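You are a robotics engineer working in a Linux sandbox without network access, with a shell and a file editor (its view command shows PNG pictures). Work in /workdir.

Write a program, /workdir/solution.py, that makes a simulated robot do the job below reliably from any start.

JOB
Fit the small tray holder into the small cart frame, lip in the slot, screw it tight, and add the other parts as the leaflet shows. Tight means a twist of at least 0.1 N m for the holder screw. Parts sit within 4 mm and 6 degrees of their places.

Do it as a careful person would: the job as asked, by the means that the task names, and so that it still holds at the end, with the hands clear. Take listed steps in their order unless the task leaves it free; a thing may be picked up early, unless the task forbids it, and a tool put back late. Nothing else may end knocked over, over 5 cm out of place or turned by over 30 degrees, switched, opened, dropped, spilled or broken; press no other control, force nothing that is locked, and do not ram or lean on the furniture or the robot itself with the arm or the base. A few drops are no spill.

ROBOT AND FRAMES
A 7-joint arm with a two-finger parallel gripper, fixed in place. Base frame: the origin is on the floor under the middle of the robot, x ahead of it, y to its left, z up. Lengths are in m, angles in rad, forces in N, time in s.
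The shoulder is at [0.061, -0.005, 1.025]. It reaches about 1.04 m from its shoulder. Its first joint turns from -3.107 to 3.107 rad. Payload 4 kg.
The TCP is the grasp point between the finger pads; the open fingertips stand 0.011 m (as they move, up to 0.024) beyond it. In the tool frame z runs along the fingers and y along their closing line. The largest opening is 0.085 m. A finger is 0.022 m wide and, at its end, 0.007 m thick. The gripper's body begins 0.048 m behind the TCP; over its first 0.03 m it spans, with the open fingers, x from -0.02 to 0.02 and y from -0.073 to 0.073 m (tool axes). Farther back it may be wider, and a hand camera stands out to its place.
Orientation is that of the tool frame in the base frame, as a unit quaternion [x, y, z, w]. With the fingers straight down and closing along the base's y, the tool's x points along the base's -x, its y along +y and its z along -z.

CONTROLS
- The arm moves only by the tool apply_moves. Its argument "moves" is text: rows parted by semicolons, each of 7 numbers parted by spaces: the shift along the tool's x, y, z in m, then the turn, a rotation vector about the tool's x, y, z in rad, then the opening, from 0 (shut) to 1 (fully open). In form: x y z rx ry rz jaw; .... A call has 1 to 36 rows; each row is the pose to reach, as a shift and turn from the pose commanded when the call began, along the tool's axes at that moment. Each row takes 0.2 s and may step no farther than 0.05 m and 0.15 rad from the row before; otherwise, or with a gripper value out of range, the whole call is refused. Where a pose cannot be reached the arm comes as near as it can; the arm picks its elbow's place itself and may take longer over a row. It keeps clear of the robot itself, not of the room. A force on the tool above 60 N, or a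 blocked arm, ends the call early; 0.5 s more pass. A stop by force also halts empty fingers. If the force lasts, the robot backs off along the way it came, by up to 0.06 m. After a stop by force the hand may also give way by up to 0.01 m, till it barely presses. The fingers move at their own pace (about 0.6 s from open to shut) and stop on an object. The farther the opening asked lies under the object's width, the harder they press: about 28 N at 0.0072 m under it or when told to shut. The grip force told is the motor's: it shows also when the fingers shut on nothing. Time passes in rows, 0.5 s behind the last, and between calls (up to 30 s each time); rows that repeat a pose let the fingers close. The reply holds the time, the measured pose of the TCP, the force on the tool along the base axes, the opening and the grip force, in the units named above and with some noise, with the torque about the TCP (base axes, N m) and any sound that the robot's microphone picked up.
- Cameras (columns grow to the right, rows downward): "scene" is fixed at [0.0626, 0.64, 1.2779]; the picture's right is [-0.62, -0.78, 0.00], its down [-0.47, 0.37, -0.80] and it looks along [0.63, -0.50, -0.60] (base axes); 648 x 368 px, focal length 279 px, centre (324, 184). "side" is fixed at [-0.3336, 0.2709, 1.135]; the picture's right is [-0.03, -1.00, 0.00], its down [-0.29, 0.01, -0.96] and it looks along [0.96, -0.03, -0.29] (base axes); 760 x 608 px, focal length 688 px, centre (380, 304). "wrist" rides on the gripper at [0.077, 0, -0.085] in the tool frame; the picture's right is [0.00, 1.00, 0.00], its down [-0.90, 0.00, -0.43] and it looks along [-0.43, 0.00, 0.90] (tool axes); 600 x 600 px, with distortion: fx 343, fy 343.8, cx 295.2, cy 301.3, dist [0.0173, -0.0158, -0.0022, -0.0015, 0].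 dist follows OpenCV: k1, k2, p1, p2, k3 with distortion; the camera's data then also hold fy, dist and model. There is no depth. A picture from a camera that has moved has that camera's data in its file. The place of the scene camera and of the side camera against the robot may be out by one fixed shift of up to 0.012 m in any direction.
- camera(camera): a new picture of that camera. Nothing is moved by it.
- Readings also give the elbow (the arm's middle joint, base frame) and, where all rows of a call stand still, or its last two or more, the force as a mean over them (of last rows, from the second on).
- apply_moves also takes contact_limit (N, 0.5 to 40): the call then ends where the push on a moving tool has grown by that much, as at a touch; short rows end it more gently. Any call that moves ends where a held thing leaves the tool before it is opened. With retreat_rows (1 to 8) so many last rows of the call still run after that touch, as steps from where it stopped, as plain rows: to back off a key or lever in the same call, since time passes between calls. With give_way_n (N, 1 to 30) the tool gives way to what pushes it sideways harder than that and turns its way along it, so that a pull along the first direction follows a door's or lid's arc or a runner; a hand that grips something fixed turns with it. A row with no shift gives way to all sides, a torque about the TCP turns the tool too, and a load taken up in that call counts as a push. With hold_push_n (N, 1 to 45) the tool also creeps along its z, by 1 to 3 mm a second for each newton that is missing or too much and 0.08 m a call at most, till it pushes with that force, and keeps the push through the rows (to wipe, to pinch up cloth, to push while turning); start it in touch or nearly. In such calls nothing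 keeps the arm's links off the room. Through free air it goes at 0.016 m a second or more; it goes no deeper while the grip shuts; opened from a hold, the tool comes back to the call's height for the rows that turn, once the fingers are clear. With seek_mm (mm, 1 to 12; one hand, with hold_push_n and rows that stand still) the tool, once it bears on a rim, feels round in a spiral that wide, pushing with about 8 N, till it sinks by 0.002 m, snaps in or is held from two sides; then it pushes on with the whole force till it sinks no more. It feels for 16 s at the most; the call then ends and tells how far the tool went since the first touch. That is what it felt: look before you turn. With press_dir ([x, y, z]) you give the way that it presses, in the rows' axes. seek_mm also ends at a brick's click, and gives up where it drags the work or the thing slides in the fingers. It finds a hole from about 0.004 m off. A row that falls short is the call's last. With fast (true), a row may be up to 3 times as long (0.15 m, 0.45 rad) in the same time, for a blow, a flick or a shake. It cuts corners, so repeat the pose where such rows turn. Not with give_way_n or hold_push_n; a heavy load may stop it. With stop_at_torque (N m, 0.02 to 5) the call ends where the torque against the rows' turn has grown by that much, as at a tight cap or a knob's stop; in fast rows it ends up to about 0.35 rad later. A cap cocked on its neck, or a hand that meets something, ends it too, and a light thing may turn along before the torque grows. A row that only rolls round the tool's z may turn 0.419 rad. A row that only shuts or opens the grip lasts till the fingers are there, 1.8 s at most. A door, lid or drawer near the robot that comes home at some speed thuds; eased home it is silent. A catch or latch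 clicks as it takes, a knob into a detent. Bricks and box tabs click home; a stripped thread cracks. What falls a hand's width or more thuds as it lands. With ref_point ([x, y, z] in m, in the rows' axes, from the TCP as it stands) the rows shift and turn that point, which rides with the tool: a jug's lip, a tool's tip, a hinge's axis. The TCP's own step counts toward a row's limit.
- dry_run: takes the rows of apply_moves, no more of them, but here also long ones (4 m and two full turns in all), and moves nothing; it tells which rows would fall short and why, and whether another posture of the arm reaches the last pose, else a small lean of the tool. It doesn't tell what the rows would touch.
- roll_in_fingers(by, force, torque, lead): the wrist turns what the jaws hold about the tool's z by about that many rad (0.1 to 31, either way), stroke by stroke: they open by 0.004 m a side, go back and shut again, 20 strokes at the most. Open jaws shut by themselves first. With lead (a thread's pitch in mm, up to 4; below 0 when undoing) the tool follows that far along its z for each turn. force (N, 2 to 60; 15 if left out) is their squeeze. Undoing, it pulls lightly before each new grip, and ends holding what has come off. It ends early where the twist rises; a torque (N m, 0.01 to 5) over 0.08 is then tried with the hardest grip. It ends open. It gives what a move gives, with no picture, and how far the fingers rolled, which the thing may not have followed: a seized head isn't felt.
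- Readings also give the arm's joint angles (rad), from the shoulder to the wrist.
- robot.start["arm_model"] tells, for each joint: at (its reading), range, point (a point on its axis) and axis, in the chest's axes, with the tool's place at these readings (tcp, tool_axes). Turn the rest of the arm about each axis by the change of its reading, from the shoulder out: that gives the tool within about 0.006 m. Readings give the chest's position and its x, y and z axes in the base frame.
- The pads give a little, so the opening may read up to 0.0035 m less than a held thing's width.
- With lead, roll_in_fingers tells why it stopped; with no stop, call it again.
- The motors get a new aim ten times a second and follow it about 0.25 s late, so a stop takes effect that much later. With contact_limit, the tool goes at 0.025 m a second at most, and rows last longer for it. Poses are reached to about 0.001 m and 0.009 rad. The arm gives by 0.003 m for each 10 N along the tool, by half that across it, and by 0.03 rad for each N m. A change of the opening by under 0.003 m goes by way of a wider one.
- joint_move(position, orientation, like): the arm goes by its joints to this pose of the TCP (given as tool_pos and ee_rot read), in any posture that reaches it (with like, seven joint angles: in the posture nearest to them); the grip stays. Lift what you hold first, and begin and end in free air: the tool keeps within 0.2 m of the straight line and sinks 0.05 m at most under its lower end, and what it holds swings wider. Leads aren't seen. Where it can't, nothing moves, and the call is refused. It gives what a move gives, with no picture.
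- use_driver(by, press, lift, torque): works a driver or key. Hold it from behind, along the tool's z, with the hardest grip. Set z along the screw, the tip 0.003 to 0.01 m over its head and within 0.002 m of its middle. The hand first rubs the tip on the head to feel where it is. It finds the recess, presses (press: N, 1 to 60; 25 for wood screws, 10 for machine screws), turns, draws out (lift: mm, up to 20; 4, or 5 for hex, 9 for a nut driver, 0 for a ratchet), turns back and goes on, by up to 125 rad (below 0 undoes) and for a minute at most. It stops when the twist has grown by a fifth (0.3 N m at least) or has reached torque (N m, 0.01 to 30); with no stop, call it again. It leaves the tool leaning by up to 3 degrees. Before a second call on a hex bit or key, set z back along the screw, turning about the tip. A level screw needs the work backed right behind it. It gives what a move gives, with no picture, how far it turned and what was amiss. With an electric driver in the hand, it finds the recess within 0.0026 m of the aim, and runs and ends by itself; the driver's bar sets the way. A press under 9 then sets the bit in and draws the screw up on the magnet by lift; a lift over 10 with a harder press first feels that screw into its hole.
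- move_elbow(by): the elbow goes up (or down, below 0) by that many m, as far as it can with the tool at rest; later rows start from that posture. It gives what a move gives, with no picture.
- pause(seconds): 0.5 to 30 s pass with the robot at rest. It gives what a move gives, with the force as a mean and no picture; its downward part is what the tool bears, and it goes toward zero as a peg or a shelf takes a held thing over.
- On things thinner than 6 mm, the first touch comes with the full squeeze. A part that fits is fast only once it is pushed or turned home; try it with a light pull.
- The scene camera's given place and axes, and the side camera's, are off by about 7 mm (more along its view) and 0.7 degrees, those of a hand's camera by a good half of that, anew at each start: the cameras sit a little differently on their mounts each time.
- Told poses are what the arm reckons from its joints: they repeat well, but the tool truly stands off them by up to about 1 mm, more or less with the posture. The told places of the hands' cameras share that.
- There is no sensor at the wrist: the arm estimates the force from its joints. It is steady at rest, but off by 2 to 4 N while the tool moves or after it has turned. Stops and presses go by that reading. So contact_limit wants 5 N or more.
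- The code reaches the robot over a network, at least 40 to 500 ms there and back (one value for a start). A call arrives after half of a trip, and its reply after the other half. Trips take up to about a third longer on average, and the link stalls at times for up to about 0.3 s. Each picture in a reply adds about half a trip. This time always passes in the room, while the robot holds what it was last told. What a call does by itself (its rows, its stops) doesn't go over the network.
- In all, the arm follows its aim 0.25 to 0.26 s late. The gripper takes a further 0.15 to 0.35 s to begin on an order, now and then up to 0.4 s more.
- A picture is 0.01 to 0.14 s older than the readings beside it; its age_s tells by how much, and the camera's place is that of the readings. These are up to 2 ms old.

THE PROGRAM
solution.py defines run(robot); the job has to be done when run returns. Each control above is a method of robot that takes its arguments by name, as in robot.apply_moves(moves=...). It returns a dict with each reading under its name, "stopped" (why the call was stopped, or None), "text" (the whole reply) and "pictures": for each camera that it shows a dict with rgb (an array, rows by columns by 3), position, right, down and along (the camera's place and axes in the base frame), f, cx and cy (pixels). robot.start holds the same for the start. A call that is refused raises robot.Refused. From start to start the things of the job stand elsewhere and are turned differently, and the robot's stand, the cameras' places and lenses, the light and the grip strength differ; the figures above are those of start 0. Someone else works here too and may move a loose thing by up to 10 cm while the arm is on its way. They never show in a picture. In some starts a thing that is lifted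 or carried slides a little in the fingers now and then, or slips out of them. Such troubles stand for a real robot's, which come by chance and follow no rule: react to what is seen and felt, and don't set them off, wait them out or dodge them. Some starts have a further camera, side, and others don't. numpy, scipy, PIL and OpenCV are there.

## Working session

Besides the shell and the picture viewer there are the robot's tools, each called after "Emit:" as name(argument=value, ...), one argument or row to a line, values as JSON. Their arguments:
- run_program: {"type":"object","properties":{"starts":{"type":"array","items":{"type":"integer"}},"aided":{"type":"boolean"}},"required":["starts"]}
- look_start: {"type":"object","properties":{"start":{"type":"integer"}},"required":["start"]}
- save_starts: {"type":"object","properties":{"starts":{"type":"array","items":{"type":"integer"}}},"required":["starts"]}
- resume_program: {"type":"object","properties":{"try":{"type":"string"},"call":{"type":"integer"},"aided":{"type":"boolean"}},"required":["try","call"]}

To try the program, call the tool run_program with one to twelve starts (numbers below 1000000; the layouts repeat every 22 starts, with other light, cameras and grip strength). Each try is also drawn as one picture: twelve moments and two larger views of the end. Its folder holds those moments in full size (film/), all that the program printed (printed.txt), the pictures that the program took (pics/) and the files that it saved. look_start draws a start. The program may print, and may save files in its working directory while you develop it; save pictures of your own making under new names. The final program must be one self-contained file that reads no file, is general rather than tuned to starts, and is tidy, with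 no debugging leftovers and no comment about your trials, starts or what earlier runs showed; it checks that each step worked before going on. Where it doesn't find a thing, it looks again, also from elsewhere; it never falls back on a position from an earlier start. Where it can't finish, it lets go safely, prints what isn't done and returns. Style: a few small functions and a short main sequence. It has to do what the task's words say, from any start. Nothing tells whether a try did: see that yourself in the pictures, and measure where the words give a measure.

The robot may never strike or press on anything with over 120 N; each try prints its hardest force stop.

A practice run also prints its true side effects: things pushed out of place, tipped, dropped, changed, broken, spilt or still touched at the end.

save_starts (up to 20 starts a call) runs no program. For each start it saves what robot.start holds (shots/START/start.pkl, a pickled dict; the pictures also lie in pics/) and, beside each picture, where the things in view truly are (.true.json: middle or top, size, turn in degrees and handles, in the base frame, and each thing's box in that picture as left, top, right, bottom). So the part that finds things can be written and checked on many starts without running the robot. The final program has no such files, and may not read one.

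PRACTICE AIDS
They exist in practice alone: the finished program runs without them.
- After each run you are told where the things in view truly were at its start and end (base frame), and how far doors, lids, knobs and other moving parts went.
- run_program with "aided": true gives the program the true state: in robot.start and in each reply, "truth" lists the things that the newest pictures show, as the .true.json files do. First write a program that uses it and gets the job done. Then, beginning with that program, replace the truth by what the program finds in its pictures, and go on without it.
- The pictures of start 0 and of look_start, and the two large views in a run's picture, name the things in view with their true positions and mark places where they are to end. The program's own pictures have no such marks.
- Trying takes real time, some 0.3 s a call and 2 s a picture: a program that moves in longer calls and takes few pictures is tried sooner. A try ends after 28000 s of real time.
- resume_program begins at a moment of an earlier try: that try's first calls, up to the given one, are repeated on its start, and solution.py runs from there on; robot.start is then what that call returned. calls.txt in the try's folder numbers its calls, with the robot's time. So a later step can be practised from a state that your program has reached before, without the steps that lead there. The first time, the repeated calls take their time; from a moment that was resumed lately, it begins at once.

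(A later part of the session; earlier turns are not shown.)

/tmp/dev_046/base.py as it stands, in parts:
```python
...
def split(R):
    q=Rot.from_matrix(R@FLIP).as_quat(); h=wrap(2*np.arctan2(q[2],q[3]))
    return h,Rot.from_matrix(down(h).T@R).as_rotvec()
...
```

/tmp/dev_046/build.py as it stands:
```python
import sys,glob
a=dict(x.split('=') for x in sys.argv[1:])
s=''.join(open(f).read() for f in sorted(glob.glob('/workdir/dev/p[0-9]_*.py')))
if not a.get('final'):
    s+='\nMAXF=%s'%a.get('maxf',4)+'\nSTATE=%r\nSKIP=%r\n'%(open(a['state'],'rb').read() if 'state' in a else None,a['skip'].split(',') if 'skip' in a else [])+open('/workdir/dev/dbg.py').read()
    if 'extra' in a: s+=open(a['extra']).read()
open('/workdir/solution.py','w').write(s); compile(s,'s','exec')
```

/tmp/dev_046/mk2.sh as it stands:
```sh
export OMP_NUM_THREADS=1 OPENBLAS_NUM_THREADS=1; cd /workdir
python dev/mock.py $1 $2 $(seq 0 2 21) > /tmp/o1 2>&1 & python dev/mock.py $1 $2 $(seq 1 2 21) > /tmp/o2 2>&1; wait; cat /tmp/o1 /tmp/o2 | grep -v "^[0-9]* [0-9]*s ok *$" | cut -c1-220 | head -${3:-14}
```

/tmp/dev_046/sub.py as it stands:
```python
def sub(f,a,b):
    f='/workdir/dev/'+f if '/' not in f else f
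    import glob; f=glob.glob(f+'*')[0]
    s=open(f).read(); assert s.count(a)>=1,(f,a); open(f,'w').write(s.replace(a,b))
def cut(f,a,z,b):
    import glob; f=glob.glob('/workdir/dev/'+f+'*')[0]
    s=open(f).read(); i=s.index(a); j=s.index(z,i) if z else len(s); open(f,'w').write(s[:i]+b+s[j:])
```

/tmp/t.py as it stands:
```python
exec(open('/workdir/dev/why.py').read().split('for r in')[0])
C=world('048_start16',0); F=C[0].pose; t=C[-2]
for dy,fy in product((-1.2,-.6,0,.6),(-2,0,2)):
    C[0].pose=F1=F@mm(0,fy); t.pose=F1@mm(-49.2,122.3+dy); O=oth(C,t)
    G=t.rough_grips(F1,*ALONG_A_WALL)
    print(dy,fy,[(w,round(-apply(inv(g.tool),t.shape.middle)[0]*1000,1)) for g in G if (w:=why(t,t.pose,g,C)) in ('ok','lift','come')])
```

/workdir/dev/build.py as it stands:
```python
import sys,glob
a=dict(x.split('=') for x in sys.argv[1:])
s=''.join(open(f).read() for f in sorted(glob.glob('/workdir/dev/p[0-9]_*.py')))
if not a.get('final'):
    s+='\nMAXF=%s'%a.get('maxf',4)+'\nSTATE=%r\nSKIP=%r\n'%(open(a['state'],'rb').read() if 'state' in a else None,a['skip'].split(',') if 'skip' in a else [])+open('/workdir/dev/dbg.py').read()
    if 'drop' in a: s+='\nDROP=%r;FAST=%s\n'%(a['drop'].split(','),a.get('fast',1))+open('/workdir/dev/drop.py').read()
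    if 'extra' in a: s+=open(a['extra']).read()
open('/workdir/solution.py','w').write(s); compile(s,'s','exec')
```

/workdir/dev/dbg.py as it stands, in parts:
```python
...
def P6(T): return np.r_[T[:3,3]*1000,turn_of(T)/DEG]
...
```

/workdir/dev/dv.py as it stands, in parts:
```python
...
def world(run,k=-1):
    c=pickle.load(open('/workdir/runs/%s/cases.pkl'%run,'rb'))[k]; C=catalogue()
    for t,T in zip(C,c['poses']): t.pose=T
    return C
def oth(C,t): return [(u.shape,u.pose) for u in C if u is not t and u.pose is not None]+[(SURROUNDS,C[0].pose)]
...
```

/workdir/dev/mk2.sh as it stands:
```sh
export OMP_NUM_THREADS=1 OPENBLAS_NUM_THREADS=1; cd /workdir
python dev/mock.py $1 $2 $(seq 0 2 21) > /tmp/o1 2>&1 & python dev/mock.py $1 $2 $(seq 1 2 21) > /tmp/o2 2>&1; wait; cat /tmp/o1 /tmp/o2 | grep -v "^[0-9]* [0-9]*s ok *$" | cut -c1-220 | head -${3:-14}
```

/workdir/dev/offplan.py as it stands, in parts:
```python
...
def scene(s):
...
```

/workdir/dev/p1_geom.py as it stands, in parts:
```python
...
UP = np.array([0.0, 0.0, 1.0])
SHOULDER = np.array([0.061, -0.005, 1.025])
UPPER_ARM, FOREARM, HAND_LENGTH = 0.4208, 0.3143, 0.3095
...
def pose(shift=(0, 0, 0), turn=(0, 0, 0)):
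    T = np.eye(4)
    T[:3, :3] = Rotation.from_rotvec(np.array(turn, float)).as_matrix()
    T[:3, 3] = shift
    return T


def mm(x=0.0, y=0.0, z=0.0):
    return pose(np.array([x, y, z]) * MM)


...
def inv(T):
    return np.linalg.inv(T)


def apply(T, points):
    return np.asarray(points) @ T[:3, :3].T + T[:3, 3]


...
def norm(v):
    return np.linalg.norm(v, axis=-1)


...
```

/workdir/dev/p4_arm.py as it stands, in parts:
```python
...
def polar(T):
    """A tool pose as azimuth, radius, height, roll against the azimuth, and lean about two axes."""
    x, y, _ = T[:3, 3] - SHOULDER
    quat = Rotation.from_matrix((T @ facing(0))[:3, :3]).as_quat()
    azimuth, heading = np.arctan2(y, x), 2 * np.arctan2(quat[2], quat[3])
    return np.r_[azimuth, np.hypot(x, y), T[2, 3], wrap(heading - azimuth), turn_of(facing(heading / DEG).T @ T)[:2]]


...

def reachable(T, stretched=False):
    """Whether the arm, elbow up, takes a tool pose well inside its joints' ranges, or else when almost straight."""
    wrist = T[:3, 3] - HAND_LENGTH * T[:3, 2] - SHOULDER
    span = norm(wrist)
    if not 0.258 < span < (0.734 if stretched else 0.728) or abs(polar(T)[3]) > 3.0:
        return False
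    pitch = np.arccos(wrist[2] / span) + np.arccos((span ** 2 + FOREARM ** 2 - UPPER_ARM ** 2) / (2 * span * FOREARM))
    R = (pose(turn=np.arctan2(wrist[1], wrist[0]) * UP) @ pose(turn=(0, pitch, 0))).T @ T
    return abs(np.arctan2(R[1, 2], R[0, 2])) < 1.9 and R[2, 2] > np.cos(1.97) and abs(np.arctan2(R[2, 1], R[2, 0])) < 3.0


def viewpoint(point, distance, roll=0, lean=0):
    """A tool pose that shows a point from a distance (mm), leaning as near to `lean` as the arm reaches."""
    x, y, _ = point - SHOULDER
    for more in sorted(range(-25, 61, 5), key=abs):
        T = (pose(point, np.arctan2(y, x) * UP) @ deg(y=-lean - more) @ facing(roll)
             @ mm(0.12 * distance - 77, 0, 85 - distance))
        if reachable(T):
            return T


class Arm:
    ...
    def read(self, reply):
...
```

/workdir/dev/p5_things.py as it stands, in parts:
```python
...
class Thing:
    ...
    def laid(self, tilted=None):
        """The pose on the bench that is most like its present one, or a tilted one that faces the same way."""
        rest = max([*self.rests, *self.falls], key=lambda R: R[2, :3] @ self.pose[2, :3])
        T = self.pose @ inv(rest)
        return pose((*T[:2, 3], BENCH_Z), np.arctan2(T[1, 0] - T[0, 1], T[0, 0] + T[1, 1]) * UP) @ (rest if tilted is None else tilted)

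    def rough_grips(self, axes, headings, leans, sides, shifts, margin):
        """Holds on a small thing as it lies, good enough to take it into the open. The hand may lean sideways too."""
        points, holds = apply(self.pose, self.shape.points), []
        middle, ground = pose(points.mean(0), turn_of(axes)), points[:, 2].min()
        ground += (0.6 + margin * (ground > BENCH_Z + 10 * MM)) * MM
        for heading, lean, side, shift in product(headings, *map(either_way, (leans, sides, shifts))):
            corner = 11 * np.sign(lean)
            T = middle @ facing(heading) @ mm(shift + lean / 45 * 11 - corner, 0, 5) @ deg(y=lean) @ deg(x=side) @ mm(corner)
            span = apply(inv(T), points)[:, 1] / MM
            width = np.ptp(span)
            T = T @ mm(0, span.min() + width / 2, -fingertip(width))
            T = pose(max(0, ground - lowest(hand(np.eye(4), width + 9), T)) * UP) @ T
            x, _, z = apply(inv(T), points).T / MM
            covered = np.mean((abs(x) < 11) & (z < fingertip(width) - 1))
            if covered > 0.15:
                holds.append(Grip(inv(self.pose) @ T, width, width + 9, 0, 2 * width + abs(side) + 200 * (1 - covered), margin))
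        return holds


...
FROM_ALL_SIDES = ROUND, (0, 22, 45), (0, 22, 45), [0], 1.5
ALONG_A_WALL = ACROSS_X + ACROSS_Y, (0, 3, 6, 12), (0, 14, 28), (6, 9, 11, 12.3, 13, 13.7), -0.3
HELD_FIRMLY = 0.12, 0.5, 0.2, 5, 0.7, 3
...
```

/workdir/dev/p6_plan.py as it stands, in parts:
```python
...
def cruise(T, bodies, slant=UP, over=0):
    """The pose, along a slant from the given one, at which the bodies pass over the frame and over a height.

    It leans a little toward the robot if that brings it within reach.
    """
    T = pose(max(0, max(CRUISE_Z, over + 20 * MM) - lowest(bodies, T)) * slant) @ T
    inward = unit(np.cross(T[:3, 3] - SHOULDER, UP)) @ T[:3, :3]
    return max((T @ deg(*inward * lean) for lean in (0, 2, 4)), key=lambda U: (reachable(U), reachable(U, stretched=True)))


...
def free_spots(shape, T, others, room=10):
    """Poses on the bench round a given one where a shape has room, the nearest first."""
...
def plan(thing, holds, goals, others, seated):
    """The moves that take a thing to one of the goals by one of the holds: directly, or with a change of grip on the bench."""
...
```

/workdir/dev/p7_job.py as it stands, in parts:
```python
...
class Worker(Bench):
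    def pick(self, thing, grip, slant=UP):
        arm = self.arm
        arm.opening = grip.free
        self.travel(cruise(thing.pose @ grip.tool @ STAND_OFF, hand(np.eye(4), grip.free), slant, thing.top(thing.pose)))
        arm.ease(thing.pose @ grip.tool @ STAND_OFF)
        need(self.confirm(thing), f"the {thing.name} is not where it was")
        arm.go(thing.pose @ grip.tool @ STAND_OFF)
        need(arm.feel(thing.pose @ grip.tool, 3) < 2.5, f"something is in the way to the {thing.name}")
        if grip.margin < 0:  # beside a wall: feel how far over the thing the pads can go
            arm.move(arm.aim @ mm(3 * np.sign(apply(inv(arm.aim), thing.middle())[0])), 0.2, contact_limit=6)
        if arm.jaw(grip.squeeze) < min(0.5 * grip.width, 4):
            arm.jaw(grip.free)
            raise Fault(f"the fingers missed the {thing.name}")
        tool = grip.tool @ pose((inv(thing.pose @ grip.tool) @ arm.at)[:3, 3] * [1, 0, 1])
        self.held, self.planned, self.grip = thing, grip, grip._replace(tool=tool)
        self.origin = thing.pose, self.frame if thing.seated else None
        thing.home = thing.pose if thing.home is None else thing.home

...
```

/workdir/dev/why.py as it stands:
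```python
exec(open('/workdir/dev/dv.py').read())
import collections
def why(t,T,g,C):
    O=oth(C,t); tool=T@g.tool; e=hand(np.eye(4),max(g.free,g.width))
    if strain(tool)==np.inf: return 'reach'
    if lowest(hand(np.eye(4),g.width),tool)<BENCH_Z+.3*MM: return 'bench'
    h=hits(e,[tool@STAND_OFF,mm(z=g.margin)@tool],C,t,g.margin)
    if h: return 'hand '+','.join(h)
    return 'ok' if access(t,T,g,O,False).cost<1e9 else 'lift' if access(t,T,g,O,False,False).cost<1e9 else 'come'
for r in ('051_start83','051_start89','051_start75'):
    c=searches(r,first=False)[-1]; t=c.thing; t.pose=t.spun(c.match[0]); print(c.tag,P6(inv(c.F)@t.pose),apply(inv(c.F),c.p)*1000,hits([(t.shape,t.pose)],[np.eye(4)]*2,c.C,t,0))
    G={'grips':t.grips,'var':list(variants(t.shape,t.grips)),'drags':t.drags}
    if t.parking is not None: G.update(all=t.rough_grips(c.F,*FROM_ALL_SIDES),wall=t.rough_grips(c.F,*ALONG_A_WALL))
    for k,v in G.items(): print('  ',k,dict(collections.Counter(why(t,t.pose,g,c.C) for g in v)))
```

```bash
cd /workdir && python - <<'E'
exec(open('/workdir/dev/sub.py').read())
sub('p5','(0, 14, 28), (6, 9, 11, 12.3, 13, 13.7), -0.3','(0, 15, 30), (6, 9, 11, 13, 14.5), -0.3')
sub('p5','covered = np.mean((abs(x) < 11) &','covered = np.mean((abs(x) < (13 if margin < 0 else 11)) &')
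sub('p7','mm(3 * np.sign(','mm(4 * np.sign(')
cut('p4','def reachable','def viewpoint','''def reachable(T, barely=False):
    """Whether the arm, elbow up, takes a tool pose well inside its joints' ranges, or barely inside them."""
    wrist = T[:3, 3] - HAND_LENGTH * T[:3, 2] - SHOULDER
    span, (most_span, most_roll) = norm(wrist), (0.734, 3.035) if barely else (0.728, 3.0)
    if not 0.258 < span < most_span or abs(polar(T)[3]) > 3.0:
        return False
    pitch = np.arccos(wrist[2] / span) + np.arccos((span ** 2 + FOREARM ** 2 - UPPER_ARM ** 2) / (2 * span * FOREARM))
    R = (pose(turn=np.arctan2(wrist[1], wrist[0]) * UP) @ pose(turn=(0, pitch, 0))).T @ T
    return abs(np.arctan2(R[1, 2], R[0, 2])) < 1.9 and R[2, 2] > np.cos(1.97) and abs(np.arctan2(R[2, 1], R[2, 0])) < most_roll


''')
sub('p6','stretched=','barely=')
E
python /tmp/t.py | sed 's/np.float64//g'; python dev/build.py maxf=1 && sh dev/mk2.sh 2>&1 | tail -8 | cut -c1-250; python dev/build.py maxf=20
```

```text
-1.2 -2 [('ok', (-14.5))]
-1.2 0 [('ok', (-14.5))]
-1.2 2 [('ok', (-14.5))]
-0.6 -2 [('ok', (-14.5)), ('lift', (-13.0))]
-0.6 0 [('ok', (-14.5)), ('lift', (-13.0))]
-0.6 2 [('ok', (-14.5)), ('lift', (-13.0))]
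0 -2 [('ok', (-14.5)), ('ok', (-13.0))]
0 0 [('ok', (-14.5)), ('ok', (-13.0))]
0 2 [('come', (-14.5)), ('ok', (-13.0))]
0.6 -2 [('ok', (-14.5)), ('ok', (-13.0))]
0.6 0 [('ok', (-14.5)), ('ok', (-13.0))]
0.6 2 [('come', (-14.5)), ('ok', (-13.0))]
16 63s ['Stopped: the hand cannot get at the second screw. Not done: '] ['@18 the hand cannot get at the second screw']  [-49.2 122.3   0. ] y-0 t0.0 
5 17s ok  ['hit@63', 'hit@64'] 
7 22s ok  ['reach@164', 'reach@170'] 
```

```bash
cd /workdir && cat > /tmp/t3.py <<'E'
exec(open('/workdir/dev/offplan.py').read().split("if __name")[0])
exec(open('/workdir/dev/why.py').read().split('for r in')[0].split('\n',1)[1])
F,C0=scene(16); print(P6(F))
for r in [None]+['059_start%d'%s for s in (16,38,60,82,104,126)]:
    C=world(r,-1) if r else C0; F=C[0].pose; t=min(C[-2:],key=lambda t:norm((t.pose-F@mm(-49,122))[:3,3])); O=oth(C,t); G=t.rough_grips(F,*ALONG_A_WALL)
    S=list(islice((U for U in free_spots(t.shape,mm(z=2)@t.laid(),O,18) if abs(apply(inv(F),U[:3,3])[:2]).max()>.126),60))
    print(r,P6(F)[[0,1,5]],[w for g in G if (w:=why(t,t.pose,g,C)) in ('ok','lift','come')],[(round(m.cost),P6(inv(F)@m.goal).round()) for m in plan(t,G,S,O,False)])
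E
python /tmp/t3.py
```

```text
[ 580.88 -314.14  740.     -0.     -0.   -134.66]
None [ 580.88 -314.14 -134.66] ['come', 'come'] []
059_start16 [ 581.54 -307.98 -135.  ] ['ok', 'ok'] [(603, array([145., -16.,   2.,   0.,   0., -62.]))]
059_start38 [ 581.72 -307.5  -134.98] ['ok', 'ok'] [(585, array([145., -16.,   2.,   0.,   0., -90.]))]
059_start60 [ 581.41 -308.35 -134.99] ['ok', 'ok'] [(585, array([145., -16.,   2.,   0.,   0., -87.]))]
059_start82 [ 581.15 -308.1  -135.07] ['ok', 'ok'] [(585, array([145., -16.,   2.,  -0.,  -0., -91.]))]
059_start104 [ 582.3  -306.9  -134.98] ['ok', 'ok'] [(585, array([145., -16.,   2.,  -0.,  -0., -91.]))]
059_start126 [ 582.56 -307.97 -134.96] ['ok', 'ok'] [(585, array([145., -16.,   2.,   0.,   0., -89.]))]
```

Emit:
run_program(
  starts=[16,38,82,124,125,126,127,128,129,130,131,132],
  aided=true,
)

```text
start 16: the program ran to its end; ended at 1320 s after 439 calls; force stops 0; side effects: none; picture: runs/061_start16/film.png
truly, at the start (base frame, m): small tray holder middle [0.723, -0.038, 0.769], turned -135.0 degrees; grease cup middle [0.292, -0.415, 0.755], turned 17.0 degrees; foil insert middle [0.177, -0.538, 0.756], turned -135.0 degrees; small drip tray middle [0.47, -0.576, 0.763], turned -60.0 degrees; drain strainer middle [0.53, -0.117, 0.754], turned -43.0 degrees; holder screw middle [0.669, -0.281, 0.751], turned 158.0 degrees; hose clip middle [0.704, -0.209, 0.757], turned -113.0 degrees
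truly, at the end (base frame, m): small tray holder middle [0.58, -0.306, 0.816], turned -135.0 degrees; grease cup middle [0.582, -0.308, 0.776], turned 45.0 degrees; foil insert middle [0.583, -0.309, 0.779], turned 45.0 degrees; small drip tray middle [0.583, -0.308, 0.83], turned -135.0 degrees; drain strainer middle [0.583, -0.308, 0.816], turned -74.0 degrees; holder screw middle [0.553, -0.197, 0.82], turned -163.0 degrees; holder screw middle [0.471, -0.279, 0.82], turned 61.0 degrees; hose clip middle [0.507, -0.383, 0.834], turned 44.0 degrees
END calls 439 ['@70 the fingers missed the first screw', '@406 stopped in row 8: the held thing left the tool; the commande', '@407 the hose clip left the fingers']

start 38: the program ran to its end; ended at 1358 s after 485 calls; force stops 0; side effects: none; picture: runs/061_start38/film.png
truly, at the start (base frame, m): small tray holder middle [0.723, -0.038, 0.769], turned -135.0 degrees; grease cup middle [0.292, -0.415, 0.755], turned 17.0 degrees; foil insert middle [0.177, -0.538, 0.756], turned -135.0 degrees; small drip tray middle [0.47, -0.576, 0.763], turned -60.0 degrees; drain strainer middle [0.53, -0.117, 0.754], turned -43.0 degrees; holder screw middle [0.669, -0.281, 0.751], turned 158.0 degrees; hose clip middle [0.704, -0.209, 0.757], turned -113.0 degrees
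truly, at the end (base frame, m): small tray holder middle [0.581, -0.305, 0.816], turned -135.0 degrees; grease cup middle [0.583, -0.309, 0.776], turned 45.0 degrees; foil insert middle [0.583, -0.308, 0.779], turned 45.0 degrees; small drip tray middle [0.583, -0.309, 0.83], turned -135.0 degrees; drain strainer middle [0.583, -0.309, 0.816], turned -73.0 degrees; holder screw middle [0.471, -0.279, 0.82], turned 84.0 degrees; holder screw middle [0.553, -0.197, 0.82], turned 92.0 degrees; hose clip middle [0.507, -0.383, 0.834], turned -135.0 degrees
END calls 485 ['@107 stopped in row 1: the held thing left the tool; the commande', '@108 the tray holder left the fingers']

start 82: the program ran to its end; ended at 1059 s after 525 calls; force stops 0; side effects: none; picture: runs/061_start82/film.png
truly, at the start (base frame, m): small tray holder middle [0.723, -0.038, 0.769], turned -135.0 degrees; grease cup middle [0.292, -0.415, 0.755], turned 17.0 degrees; foil insert middle [0.177, -0.538, 0.756], turned -135.0 degrees; small drip tray middle [0.47, -0.576, 0.763], turned -60.0 degrees; drain strainer middle [0.53, -0.117, 0.754], turned -43.0 degrees; holder screw middle [0.669, -0.281, 0.751], turned 158.0 degrees; hose clip middle [0.704, -0.209, 0.757], turned -113.0 degrees
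truly, at the end (base frame, m): small tray holder middle [0.722, -0.034, 0.769], turned -134.0 degrees; grease cup middle [0.292, -0.415, 0.755], turned 17.0 degrees; foil insert middle [0.177, -0.538, 0.756], turned -135.0 degrees; small drip tray middle [0.47, -0.576, 0.763], turned -60.0 degrees; drain strainer middle [0.53, -0.117, 0.754], turned -43.0 degrees; hose clip middle [0.704, -0.209, 0.757], turned -113.0 degrees
END calls 525 ['@127 the tray holder does not go down into its place', '@183 the tray holder does not go down into its place', '@236 the tray holder does not go down into its place', '@292 the tray holder does not go down into its place', '@346 the tray holder does not go down into its place', '@402 the tray holder does not go down into its place', '@454 the tray holder does not go down into its place', '@509 the tray holder does not go down into its place']

start 124: the program ran to its end; ended at 1236 s after 397 calls; force stops 0; side effects: none; picture: runs/061_start124/film.png
truly, at the start (base frame, m): small tray holder middle [0.537, -0.082, 0.769], turned -130.0 degrees; grease cup middle [0.205, -0.356, 0.755], turned 136.0 degrees; foil insert middle [0.134, -0.483, 0.756], turned 138.0 degrees; small drip tray middle [0.315, -0.575, 0.763], turned -92.0 degrees; drain strainer middle [0.476, -0.244, 0.754], turned 157.0 degrees; holder screw middle [0.777, -0.063, 0.751], turned -27.0 degrees; hose clip middle [0.703, -0.298, 0.757], turned 130.0 degrees
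truly, at the end (base frame, m): small tray holder middle [0.439, -0.304, 0.816], turned -135.0 degrees; grease cup middle [0.205, -0.356, 0.755], turned 136.0 degrees; foil insert middle [0.134, -0.483, 0.756], turned 138.0 degrees; small drip tray middle [0.315, -0.575, 0.763], turned -92.0 degrees; drain strainer middle [0.658, -0.232, 0.761], turned 95.0 degrees; holder screw middle [0.411, -0.197, 0.82], turned -55.0 degrees; holder screw middle [0.329, -0.279, 0.82], turned -119.0 degrees; hose clip middle [0.78, -0.203, 0.749], turned 51.0 degrees; cross screwdriver middle [0.548, -0.208, 0.755], turned -45.0 degrees; grease catcher leaflet middle [0.654, -0.554, 0.873], turned -134.0 degrees
END calls 395 ['@175 refused joint_move', '@215 refused joint_move', '@259 the screwdriver left the fingers', '@320 the hand cannot get at the screwdriver', '@330 the hose clip is not where it was', '@373 the hand cannot get at the screwdriver', '@380 the hand cannot get at the screwdriver', '@387 the hand cannot get at the screwdriver', '@394 the hand cannot get at the screwdriver']

start 125: the program ran to its end; ended at 1224 s after 410 calls; force stops 0; side effects: none; picture: runs/061_start125/film.png
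truly, at the start (base frame, m): small tray holder middle [0.469, 0.049, 0.769], turned 173.0 degrees; grease cup middle [0.482, -0.392, 0.755], turned -6.0 degrees; foil insert middle [0.388, -0.54, 0.756], turned 134.0 degrees; small drip tray middle [0.66, -0.471, 0.763], turned -6.0 degrees; drain strainer middle [0.729, 0.102, 0.754], turned 90.0 degrees; holder screw middle [0.84, 0.095, 0.751], turned 117.0 degrees; hose clip middle [0.565, -0.153, 0.757], turned -179.0 degrees
truly, at the end (base frame, m): small tray holder middle [0.527, -0.206, 0.816], turned -90.0 degrees; grease cup middle [0.531, -0.208, 0.776], turned -90.0 degrees; foil insert middle [0.53, -0.207, 0.779], turned 90.0 degrees; small drip tray middle [0.53, -0.206, 0.83], turned -90.0 degrees; drain strainer middle [0.53, -0.205, 0.816], turned 62.0 degrees; holder screw middle [0.43, -0.264, 0.82], turned 49.0 degrees; holder screw middle [0.43, -0.148, 0.82], turned -90.0 degrees; hose clip middle [0.529, -0.312, 0.834], turned -90.0 degrees
END calls 410 ['@48 the fingers missed the hose clip']

start 126: the program ran to its end; ended at 1781 s after 583 calls; force stops 0; side effects: none; picture: runs/061_start126/film.png
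truly, at the start (base frame, m): small tray holder middle [0.723, -0.038, 0.769], turned -135.0 degrees; grease cup middle [0.292, -0.415, 0.755], turned 17.0 degrees; foil insert middle [0.177, -0.538, 0.756], turned -135.0 degrees; small drip tray middle [0.47, -0.576, 0.763], turned -60.0 degrees; drain strainer middle [0.53, -0.117, 0.754], turned -43.0 degrees; holder screw middle [0.669, -0.281, 0.751], turned 158.0 degrees; hose clip middle [0.704, -0.209, 0.757], turned -113.0 degrees
truly, at the end (base frame, m): small tray holder middle [0.58, -0.307, 0.816], turned -135.0 degrees; grease cup middle [0.582, -0.308, 0.776], turned 45.0 degrees; foil insert middle [0.582, -0.309, 0.779], turned 45.0 degrees; small drip tray middle [0.583, -0.31, 0.83], turned -135.0 degrees; drain strainer middle [0.584, -0.31, 0.816], turned -45.0 degrees; holder screw middle [0.471, -0.279, 0.82], turned -10.0 degrees; holder screw middle [0.553, -0.197, 0.82], turned 58.0 degrees; hose clip middle [0.507, -0.383, 0.834], turned 45.0 degrees
END calls 583 ['@70 the hand met something on its way', '@73 the second screw cannot be put there as it is held', '@77 the second screw cannot be put there as it is held', '@148 the held thing fell', '@149 the tray holder left the fingers', '@228 the fingers missed the second screw', '@248 the fingers missed the second screw', '@268 the fingers missed the second screw', '@286 the fingers missed the second screw', '@304 the fingers missed the second screw']

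start 127: the program ran to its end; ended at 1588 s after 488 calls; force stops 0; side effects: none; picture: runs/061_start127/film.png
truly, at the start (base frame, m): small tray holder middle [0.397, 0.139, 0.769], turned -1.0 degrees; grease cup middle [0.57, -0.071, 0.755], turned -92.0 degrees; foil insert middle [0.455, -0.615, 0.756], turned 16.0 degrees; small drip tray middle [0.484, -0.403, 0.763], turned 19.0 degrees; drain strainer middle [0.529, 0.188, 0.754], turned 147.0 degrees; holder screw middle [0.742, 0.153, 0.751], turned 74.0 degrees; holder screw middle [0.685, 0.232, 0.751], turned -101.0 degrees; hose clip middle [0.704, -0.027, 0.757], turned 152.0 degrees; cross screwdriver middle [0.546, 0.34, 0.755], turned -6.0 degrees
truly, at the end (base frame, m): small tray holder middle [0.527, -0.105, 0.816], turned -90.0 degrees; grease cup middle [0.53, -0.105, 0.776], turned -90.0 degrees; foil insert middle [0.529, -0.105, 0.779], turned -90.0 degrees; small drip tray middle [0.53, -0.106, 0.83], turned -91.0 degrees; drain strainer middle [0.53, -0.105, 0.816], turned 54.0 degrees; holder screw middle [0.43, -0.164, 0.82], turned 6.0 degrees; holder screw middle [0.43, -0.048, 0.82], turned -169.0 degrees; hose clip middle [0.529, -0.212, 0.834], turned 90.0 degrees; grease catcher leaflet middle [0.861, -0.164, 0.873], turned -91.0 degrees
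END calls 488 ['@275 the screwdriver does not sit as it should', '@333 the foil insert left the fingers', '@428 stopped in row 9: the held thing left the tool; the commande', '@429 the strainer left the fingers']

start 128: the program ran to its end; ended at 1700 s after 600 calls; force stops 0; side effects: none; picture: runs/061_start128/film.png
truly, at the start (base frame, m): small tray holder middle [0.374, 0.126, 0.769], turned -92.0 degrees; grease cup middle [0.42, -0.349, 0.755], turned 50.0 degrees; foil insert middle [0.342, -0.561, 0.756], turned -19.0 degrees; small drip tray middle [0.593, -0.429, 0.763], turned 1.0 degrees; drain strainer middle [0.527, -0.171, 0.754], turned -127.0 degrees; holder screw middle [0.512, 0.162, 0.751], turned 15.0 degrees; hose clip middle [0.398, -0.014, 0.757], turned -146.0 degrees
truly, at the end (base frame, m): small tray holder middle [0.477, -0.156, 0.816], turned -90.0 degrees; grease cup middle [0.48, -0.158, 0.776], turned 90.0 degrees; foil insert middle [0.479, -0.157, 0.779], turned -90.0 degrees; small drip tray middle [0.481, -0.155, 0.83], turned -90.0 degrees; drain strainer middle [0.481, -0.156, 0.816], turned -123.0 degrees; holder screw middle [0.38, -0.214, 0.82], turned -78.0 degrees; holder screw middle [0.38, -0.098, 0.82], turned -54.0 degrees; hose clip middle [0.521, 0.092, 0.749], turned 61.0 degrees; grease catcher leaflet middle [0.788, -0.115, 0.873], turned -90.0 degrees; cross screwdriver middle [0.465, 0.269, 0.755], turned 2.0 degrees
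END calls 599 ['@303 the screwdriver does not sit as it should', '@399 stopped in row 1: the held thing left the tool; the commande', '@400 the strainer left the fingers', '@437 stopped in row 8: the held thing left the tool; the commande', '@438 the hose clip left the fingers', '@462 refused joint_move', '@464 the hose clip cannot be put there as it is held', '@466 the hose clip cannot be put there as it is held', '@518 something is in the way to the hose clip', '@534 something is in the way to the hose clip', '@550 something is in the way to the hose clip', '@565 something is in the way to the hose clip', '@581 something is in the way to the hose clip', '@596 something is in the way to the hose clip']

start 129: the program ran to its end; ended at 1452 s after 461 calls; force stops 0; side effects: none; picture: runs/061_start129/film.png
truly, at the start (base frame, m): small tray holder middle [0.496, -0.002, 0.769], turned -88.0 degrees; grease cup middle [0.506, -0.491, 0.755], turned 138.0 degrees; foil insert middle [0.446, -0.701, 0.756], turned 54.0 degrees; small drip tray middle [0.719, -0.601, 0.763], turned -116.0 degrees; drain strainer middle [0.595, -0.236, 0.754], turned 122.0 degrees; holder screw middle [0.63, 0.032, 0.751], turned 68.0 degrees; holder screw middle [0.741, 0.052, 0.751], turned -90.0 degrees; hose clip middle [0.743, 0.093, 0.749], turned 177.0 degrees; cross screwdriver middle [0.629, 0.188, 0.755], turned -1.0 degrees
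truly, at the end (base frame, m): small tray holder middle [0.577, -0.255, 0.816], turned -90.0 degrees; grease cup middle [0.581, -0.257, 0.776], turned 90.0 degrees; foil insert middle [0.563, -0.408, 0.782], turned 90.0 degrees; small drip tray middle [0.719, -0.601, 0.763], turned -116.0 degrees; drain strainer middle [0.679, -0.049, 0.761], turned 151.0 degrees; holder screw middle [0.48, -0.198, 0.82], turned 27.0 degrees; holder screw middle [0.48, -0.314, 0.82], turned 144.0 degrees; hose clip middle [0.743, 0.093, 0.749], turned 177.0 degrees
END calls 461 ['@327 the foil insert does not sit as it should', '@343 the foil insert left the fingers', '@460 the foil insert is not to be seen']

start 130: the program ran to its end; ended at 1379 s after 457 calls; force stops 0; side effects: none; picture: runs/061_start130/film.png
truly, at the start (base frame, m): small tray holder middle [0.271, 0.383, 0.769], turned -45.0 degrees; grease cup middle [0.412, 0.107, 0.755], turned -117.0 degrees; foil insert middle [0.753, -0.137, 0.756], turned -151.0 degrees; small drip tray middle [0.724, 0.091, 0.763], turned 55.0 degrees; drain strainer middle [0.579, 0.232, 0.754], turned 56.0 degrees; holder screw middle [0.602, 0.376, 0.751], turned -148.0 degrees; holder screw middle [0.571, 0.165, 0.751], turned -9.0 degrees; hose clip middle [0.282, 0.163, 0.757], turned -39.0 degrees
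truly, at the end (base frame, m): small tray holder middle [0.517, 0.227, 0.816], turned -45.0 degrees; grease cup middle [0.52, 0.228, 0.776], turned -46.0 degrees; foil insert middle [0.52, 0.229, 0.779], turned 135.0 degrees; small drip tray middle [0.52, 0.23, 0.83], turned -46.0 degrees; drain strainer middle [0.52, 0.23, 0.816], turned 61.0 degrees; holder screw middle [0.409, 0.199, 0.82], turned -159.0 degrees; holder screw middle [0.491, 0.117, 0.82], turned 50.0 degrees; hose clip middle [0.595, 0.153, 0.834], turned -46.0 degrees
END calls 457 ['@87 the held thing fell', '@88 the tray holder left the fingers']

start 131: the program ran to its end; ended at 1582 s after 548 calls; force stops 0; side effects: none; picture: runs/061_start131/film.png
truly, at the start (base frame, m): small tray holder middle [0.341, 0.302, 0.769], turned -58.0 degrees; grease cup middle [0.618, -0.072, 0.755], turned 112.0 degrees; foil insert middle [0.704, -0.195, 0.756], turned -27.0 degrees; small drip tray middle [0.857, -0.04, 0.763], turned -121.0 degrees; drain strainer middle [0.657, 0.118, 0.754], turned -23.0 degrees; holder screw middle [0.497, 0.499, 0.751], turned -37.0 degrees; holder screw middle [0.524, 0.567, 0.751], turned -84.0 degrees; hose clip middle [0.585, 0.432, 0.757], turned -92.0 degrees
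truly, at the end (base frame, m): small tray holder middle [0.589, 0.156, 0.816], turned -45.0 degrees; grease cup middle [0.592, 0.158, 0.776], turned 135.0 degrees; foil insert middle [0.591, 0.159, 0.779], turned -45.0 degrees; small drip tray middle [0.592, 0.159, 0.83], turned -45.0 degrees; drain strainer middle [0.592, 0.159, 0.816], turned 29.0 degrees; holder screw middle [0.562, 0.046, 0.82], turned -108.0 degrees; holder screw middle [0.48, 0.128, 0.82], turned -156.0 degrees; hose clip middle [0.666, 0.082, 0.834], turned -44.0 degrees
END calls 548 ['@194 stopped in row 12: the held thing left the tool; the command', '@195 the screwdriver left the fingers', '@225 the hand cannot get at the screwdriver', '@480 stopped in row 9: the held thing left the tool; the commande', '@481 the drip tray left the fingers']

start 132: the program ran to its end; ended at 1180 s after 408 calls; force stops 0; side effects: none; picture: runs/061_start132/film.png
truly, at the start (base frame, m): small tray holder middle [0.283, 0.402, 0.769], turned -38.0 degrees; grease cup middle [0.605, 0.047, 0.755], turned 130.0 degrees; foil insert middle [0.787, -0.012, 0.756], turned 98.0 degrees; small drip tray middle [0.756, 0.229, 0.763], turned 154.0 degrees; drain strainer middle [0.521, 0.264, 0.754], turned -140.0 degrees; holder screw middle [0.598, 0.487, 0.751], turned 141.0 degrees; holder screw middle [0.592, 0.34, 0.751], turned -101.0 degrees; hose clip middle [0.468, 0.613, 0.757], turned 4.0 degrees; cross screwdriver middle [0.219, 0.625, 0.755], turned 82.0 degrees
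truly, at the end (base frame, m): small tray holder middle [0.518, 0.298, 0.816], turned -45.0 degrees; grease cup middle [0.521, 0.3, 0.776], turned 135.0 degrees; foil insert middle [0.521, 0.302, 0.779], turned 135.0 degrees; small drip tray middle [0.521, 0.301, 0.83], turned -45.0 degrees; drain strainer middle [0.52, 0.301, 0.816], turned -134.0 degrees; holder screw middle [0.409, 0.27, 0.82], turned 99.0 degrees; holder screw middle [0.491, 0.188, 0.82], turned -142.0 degrees; hose clip middle [0.595, 0.224, 0.834], turned -45.0 degrees
END calls 408 ['@339 the foil insert left the fingers']
```

```bash
cd /workdir; wc -l dev/p*.py; ls runs | tail -20
```

```text
  173 dev/p1_geom.py
   39 dev/p2_shapes.py
  333 dev/p3_view.py
  188 dev/p4_arm.py
  214 dev/p5_things.py
  153 dev/p6_plan.py
  424 dev/p7_job.py
   26 dev/p8_main.py
 1550 total
058_start123
059_start104
059_start126
059_start16
059_start38
059_start60
059_start82
060_start38
061_start124
061_start125
061_start126
061_start127
061_start128
061_start129
061_start130
061_start131
061_start132
061_start16
061_start38
061_start82
```

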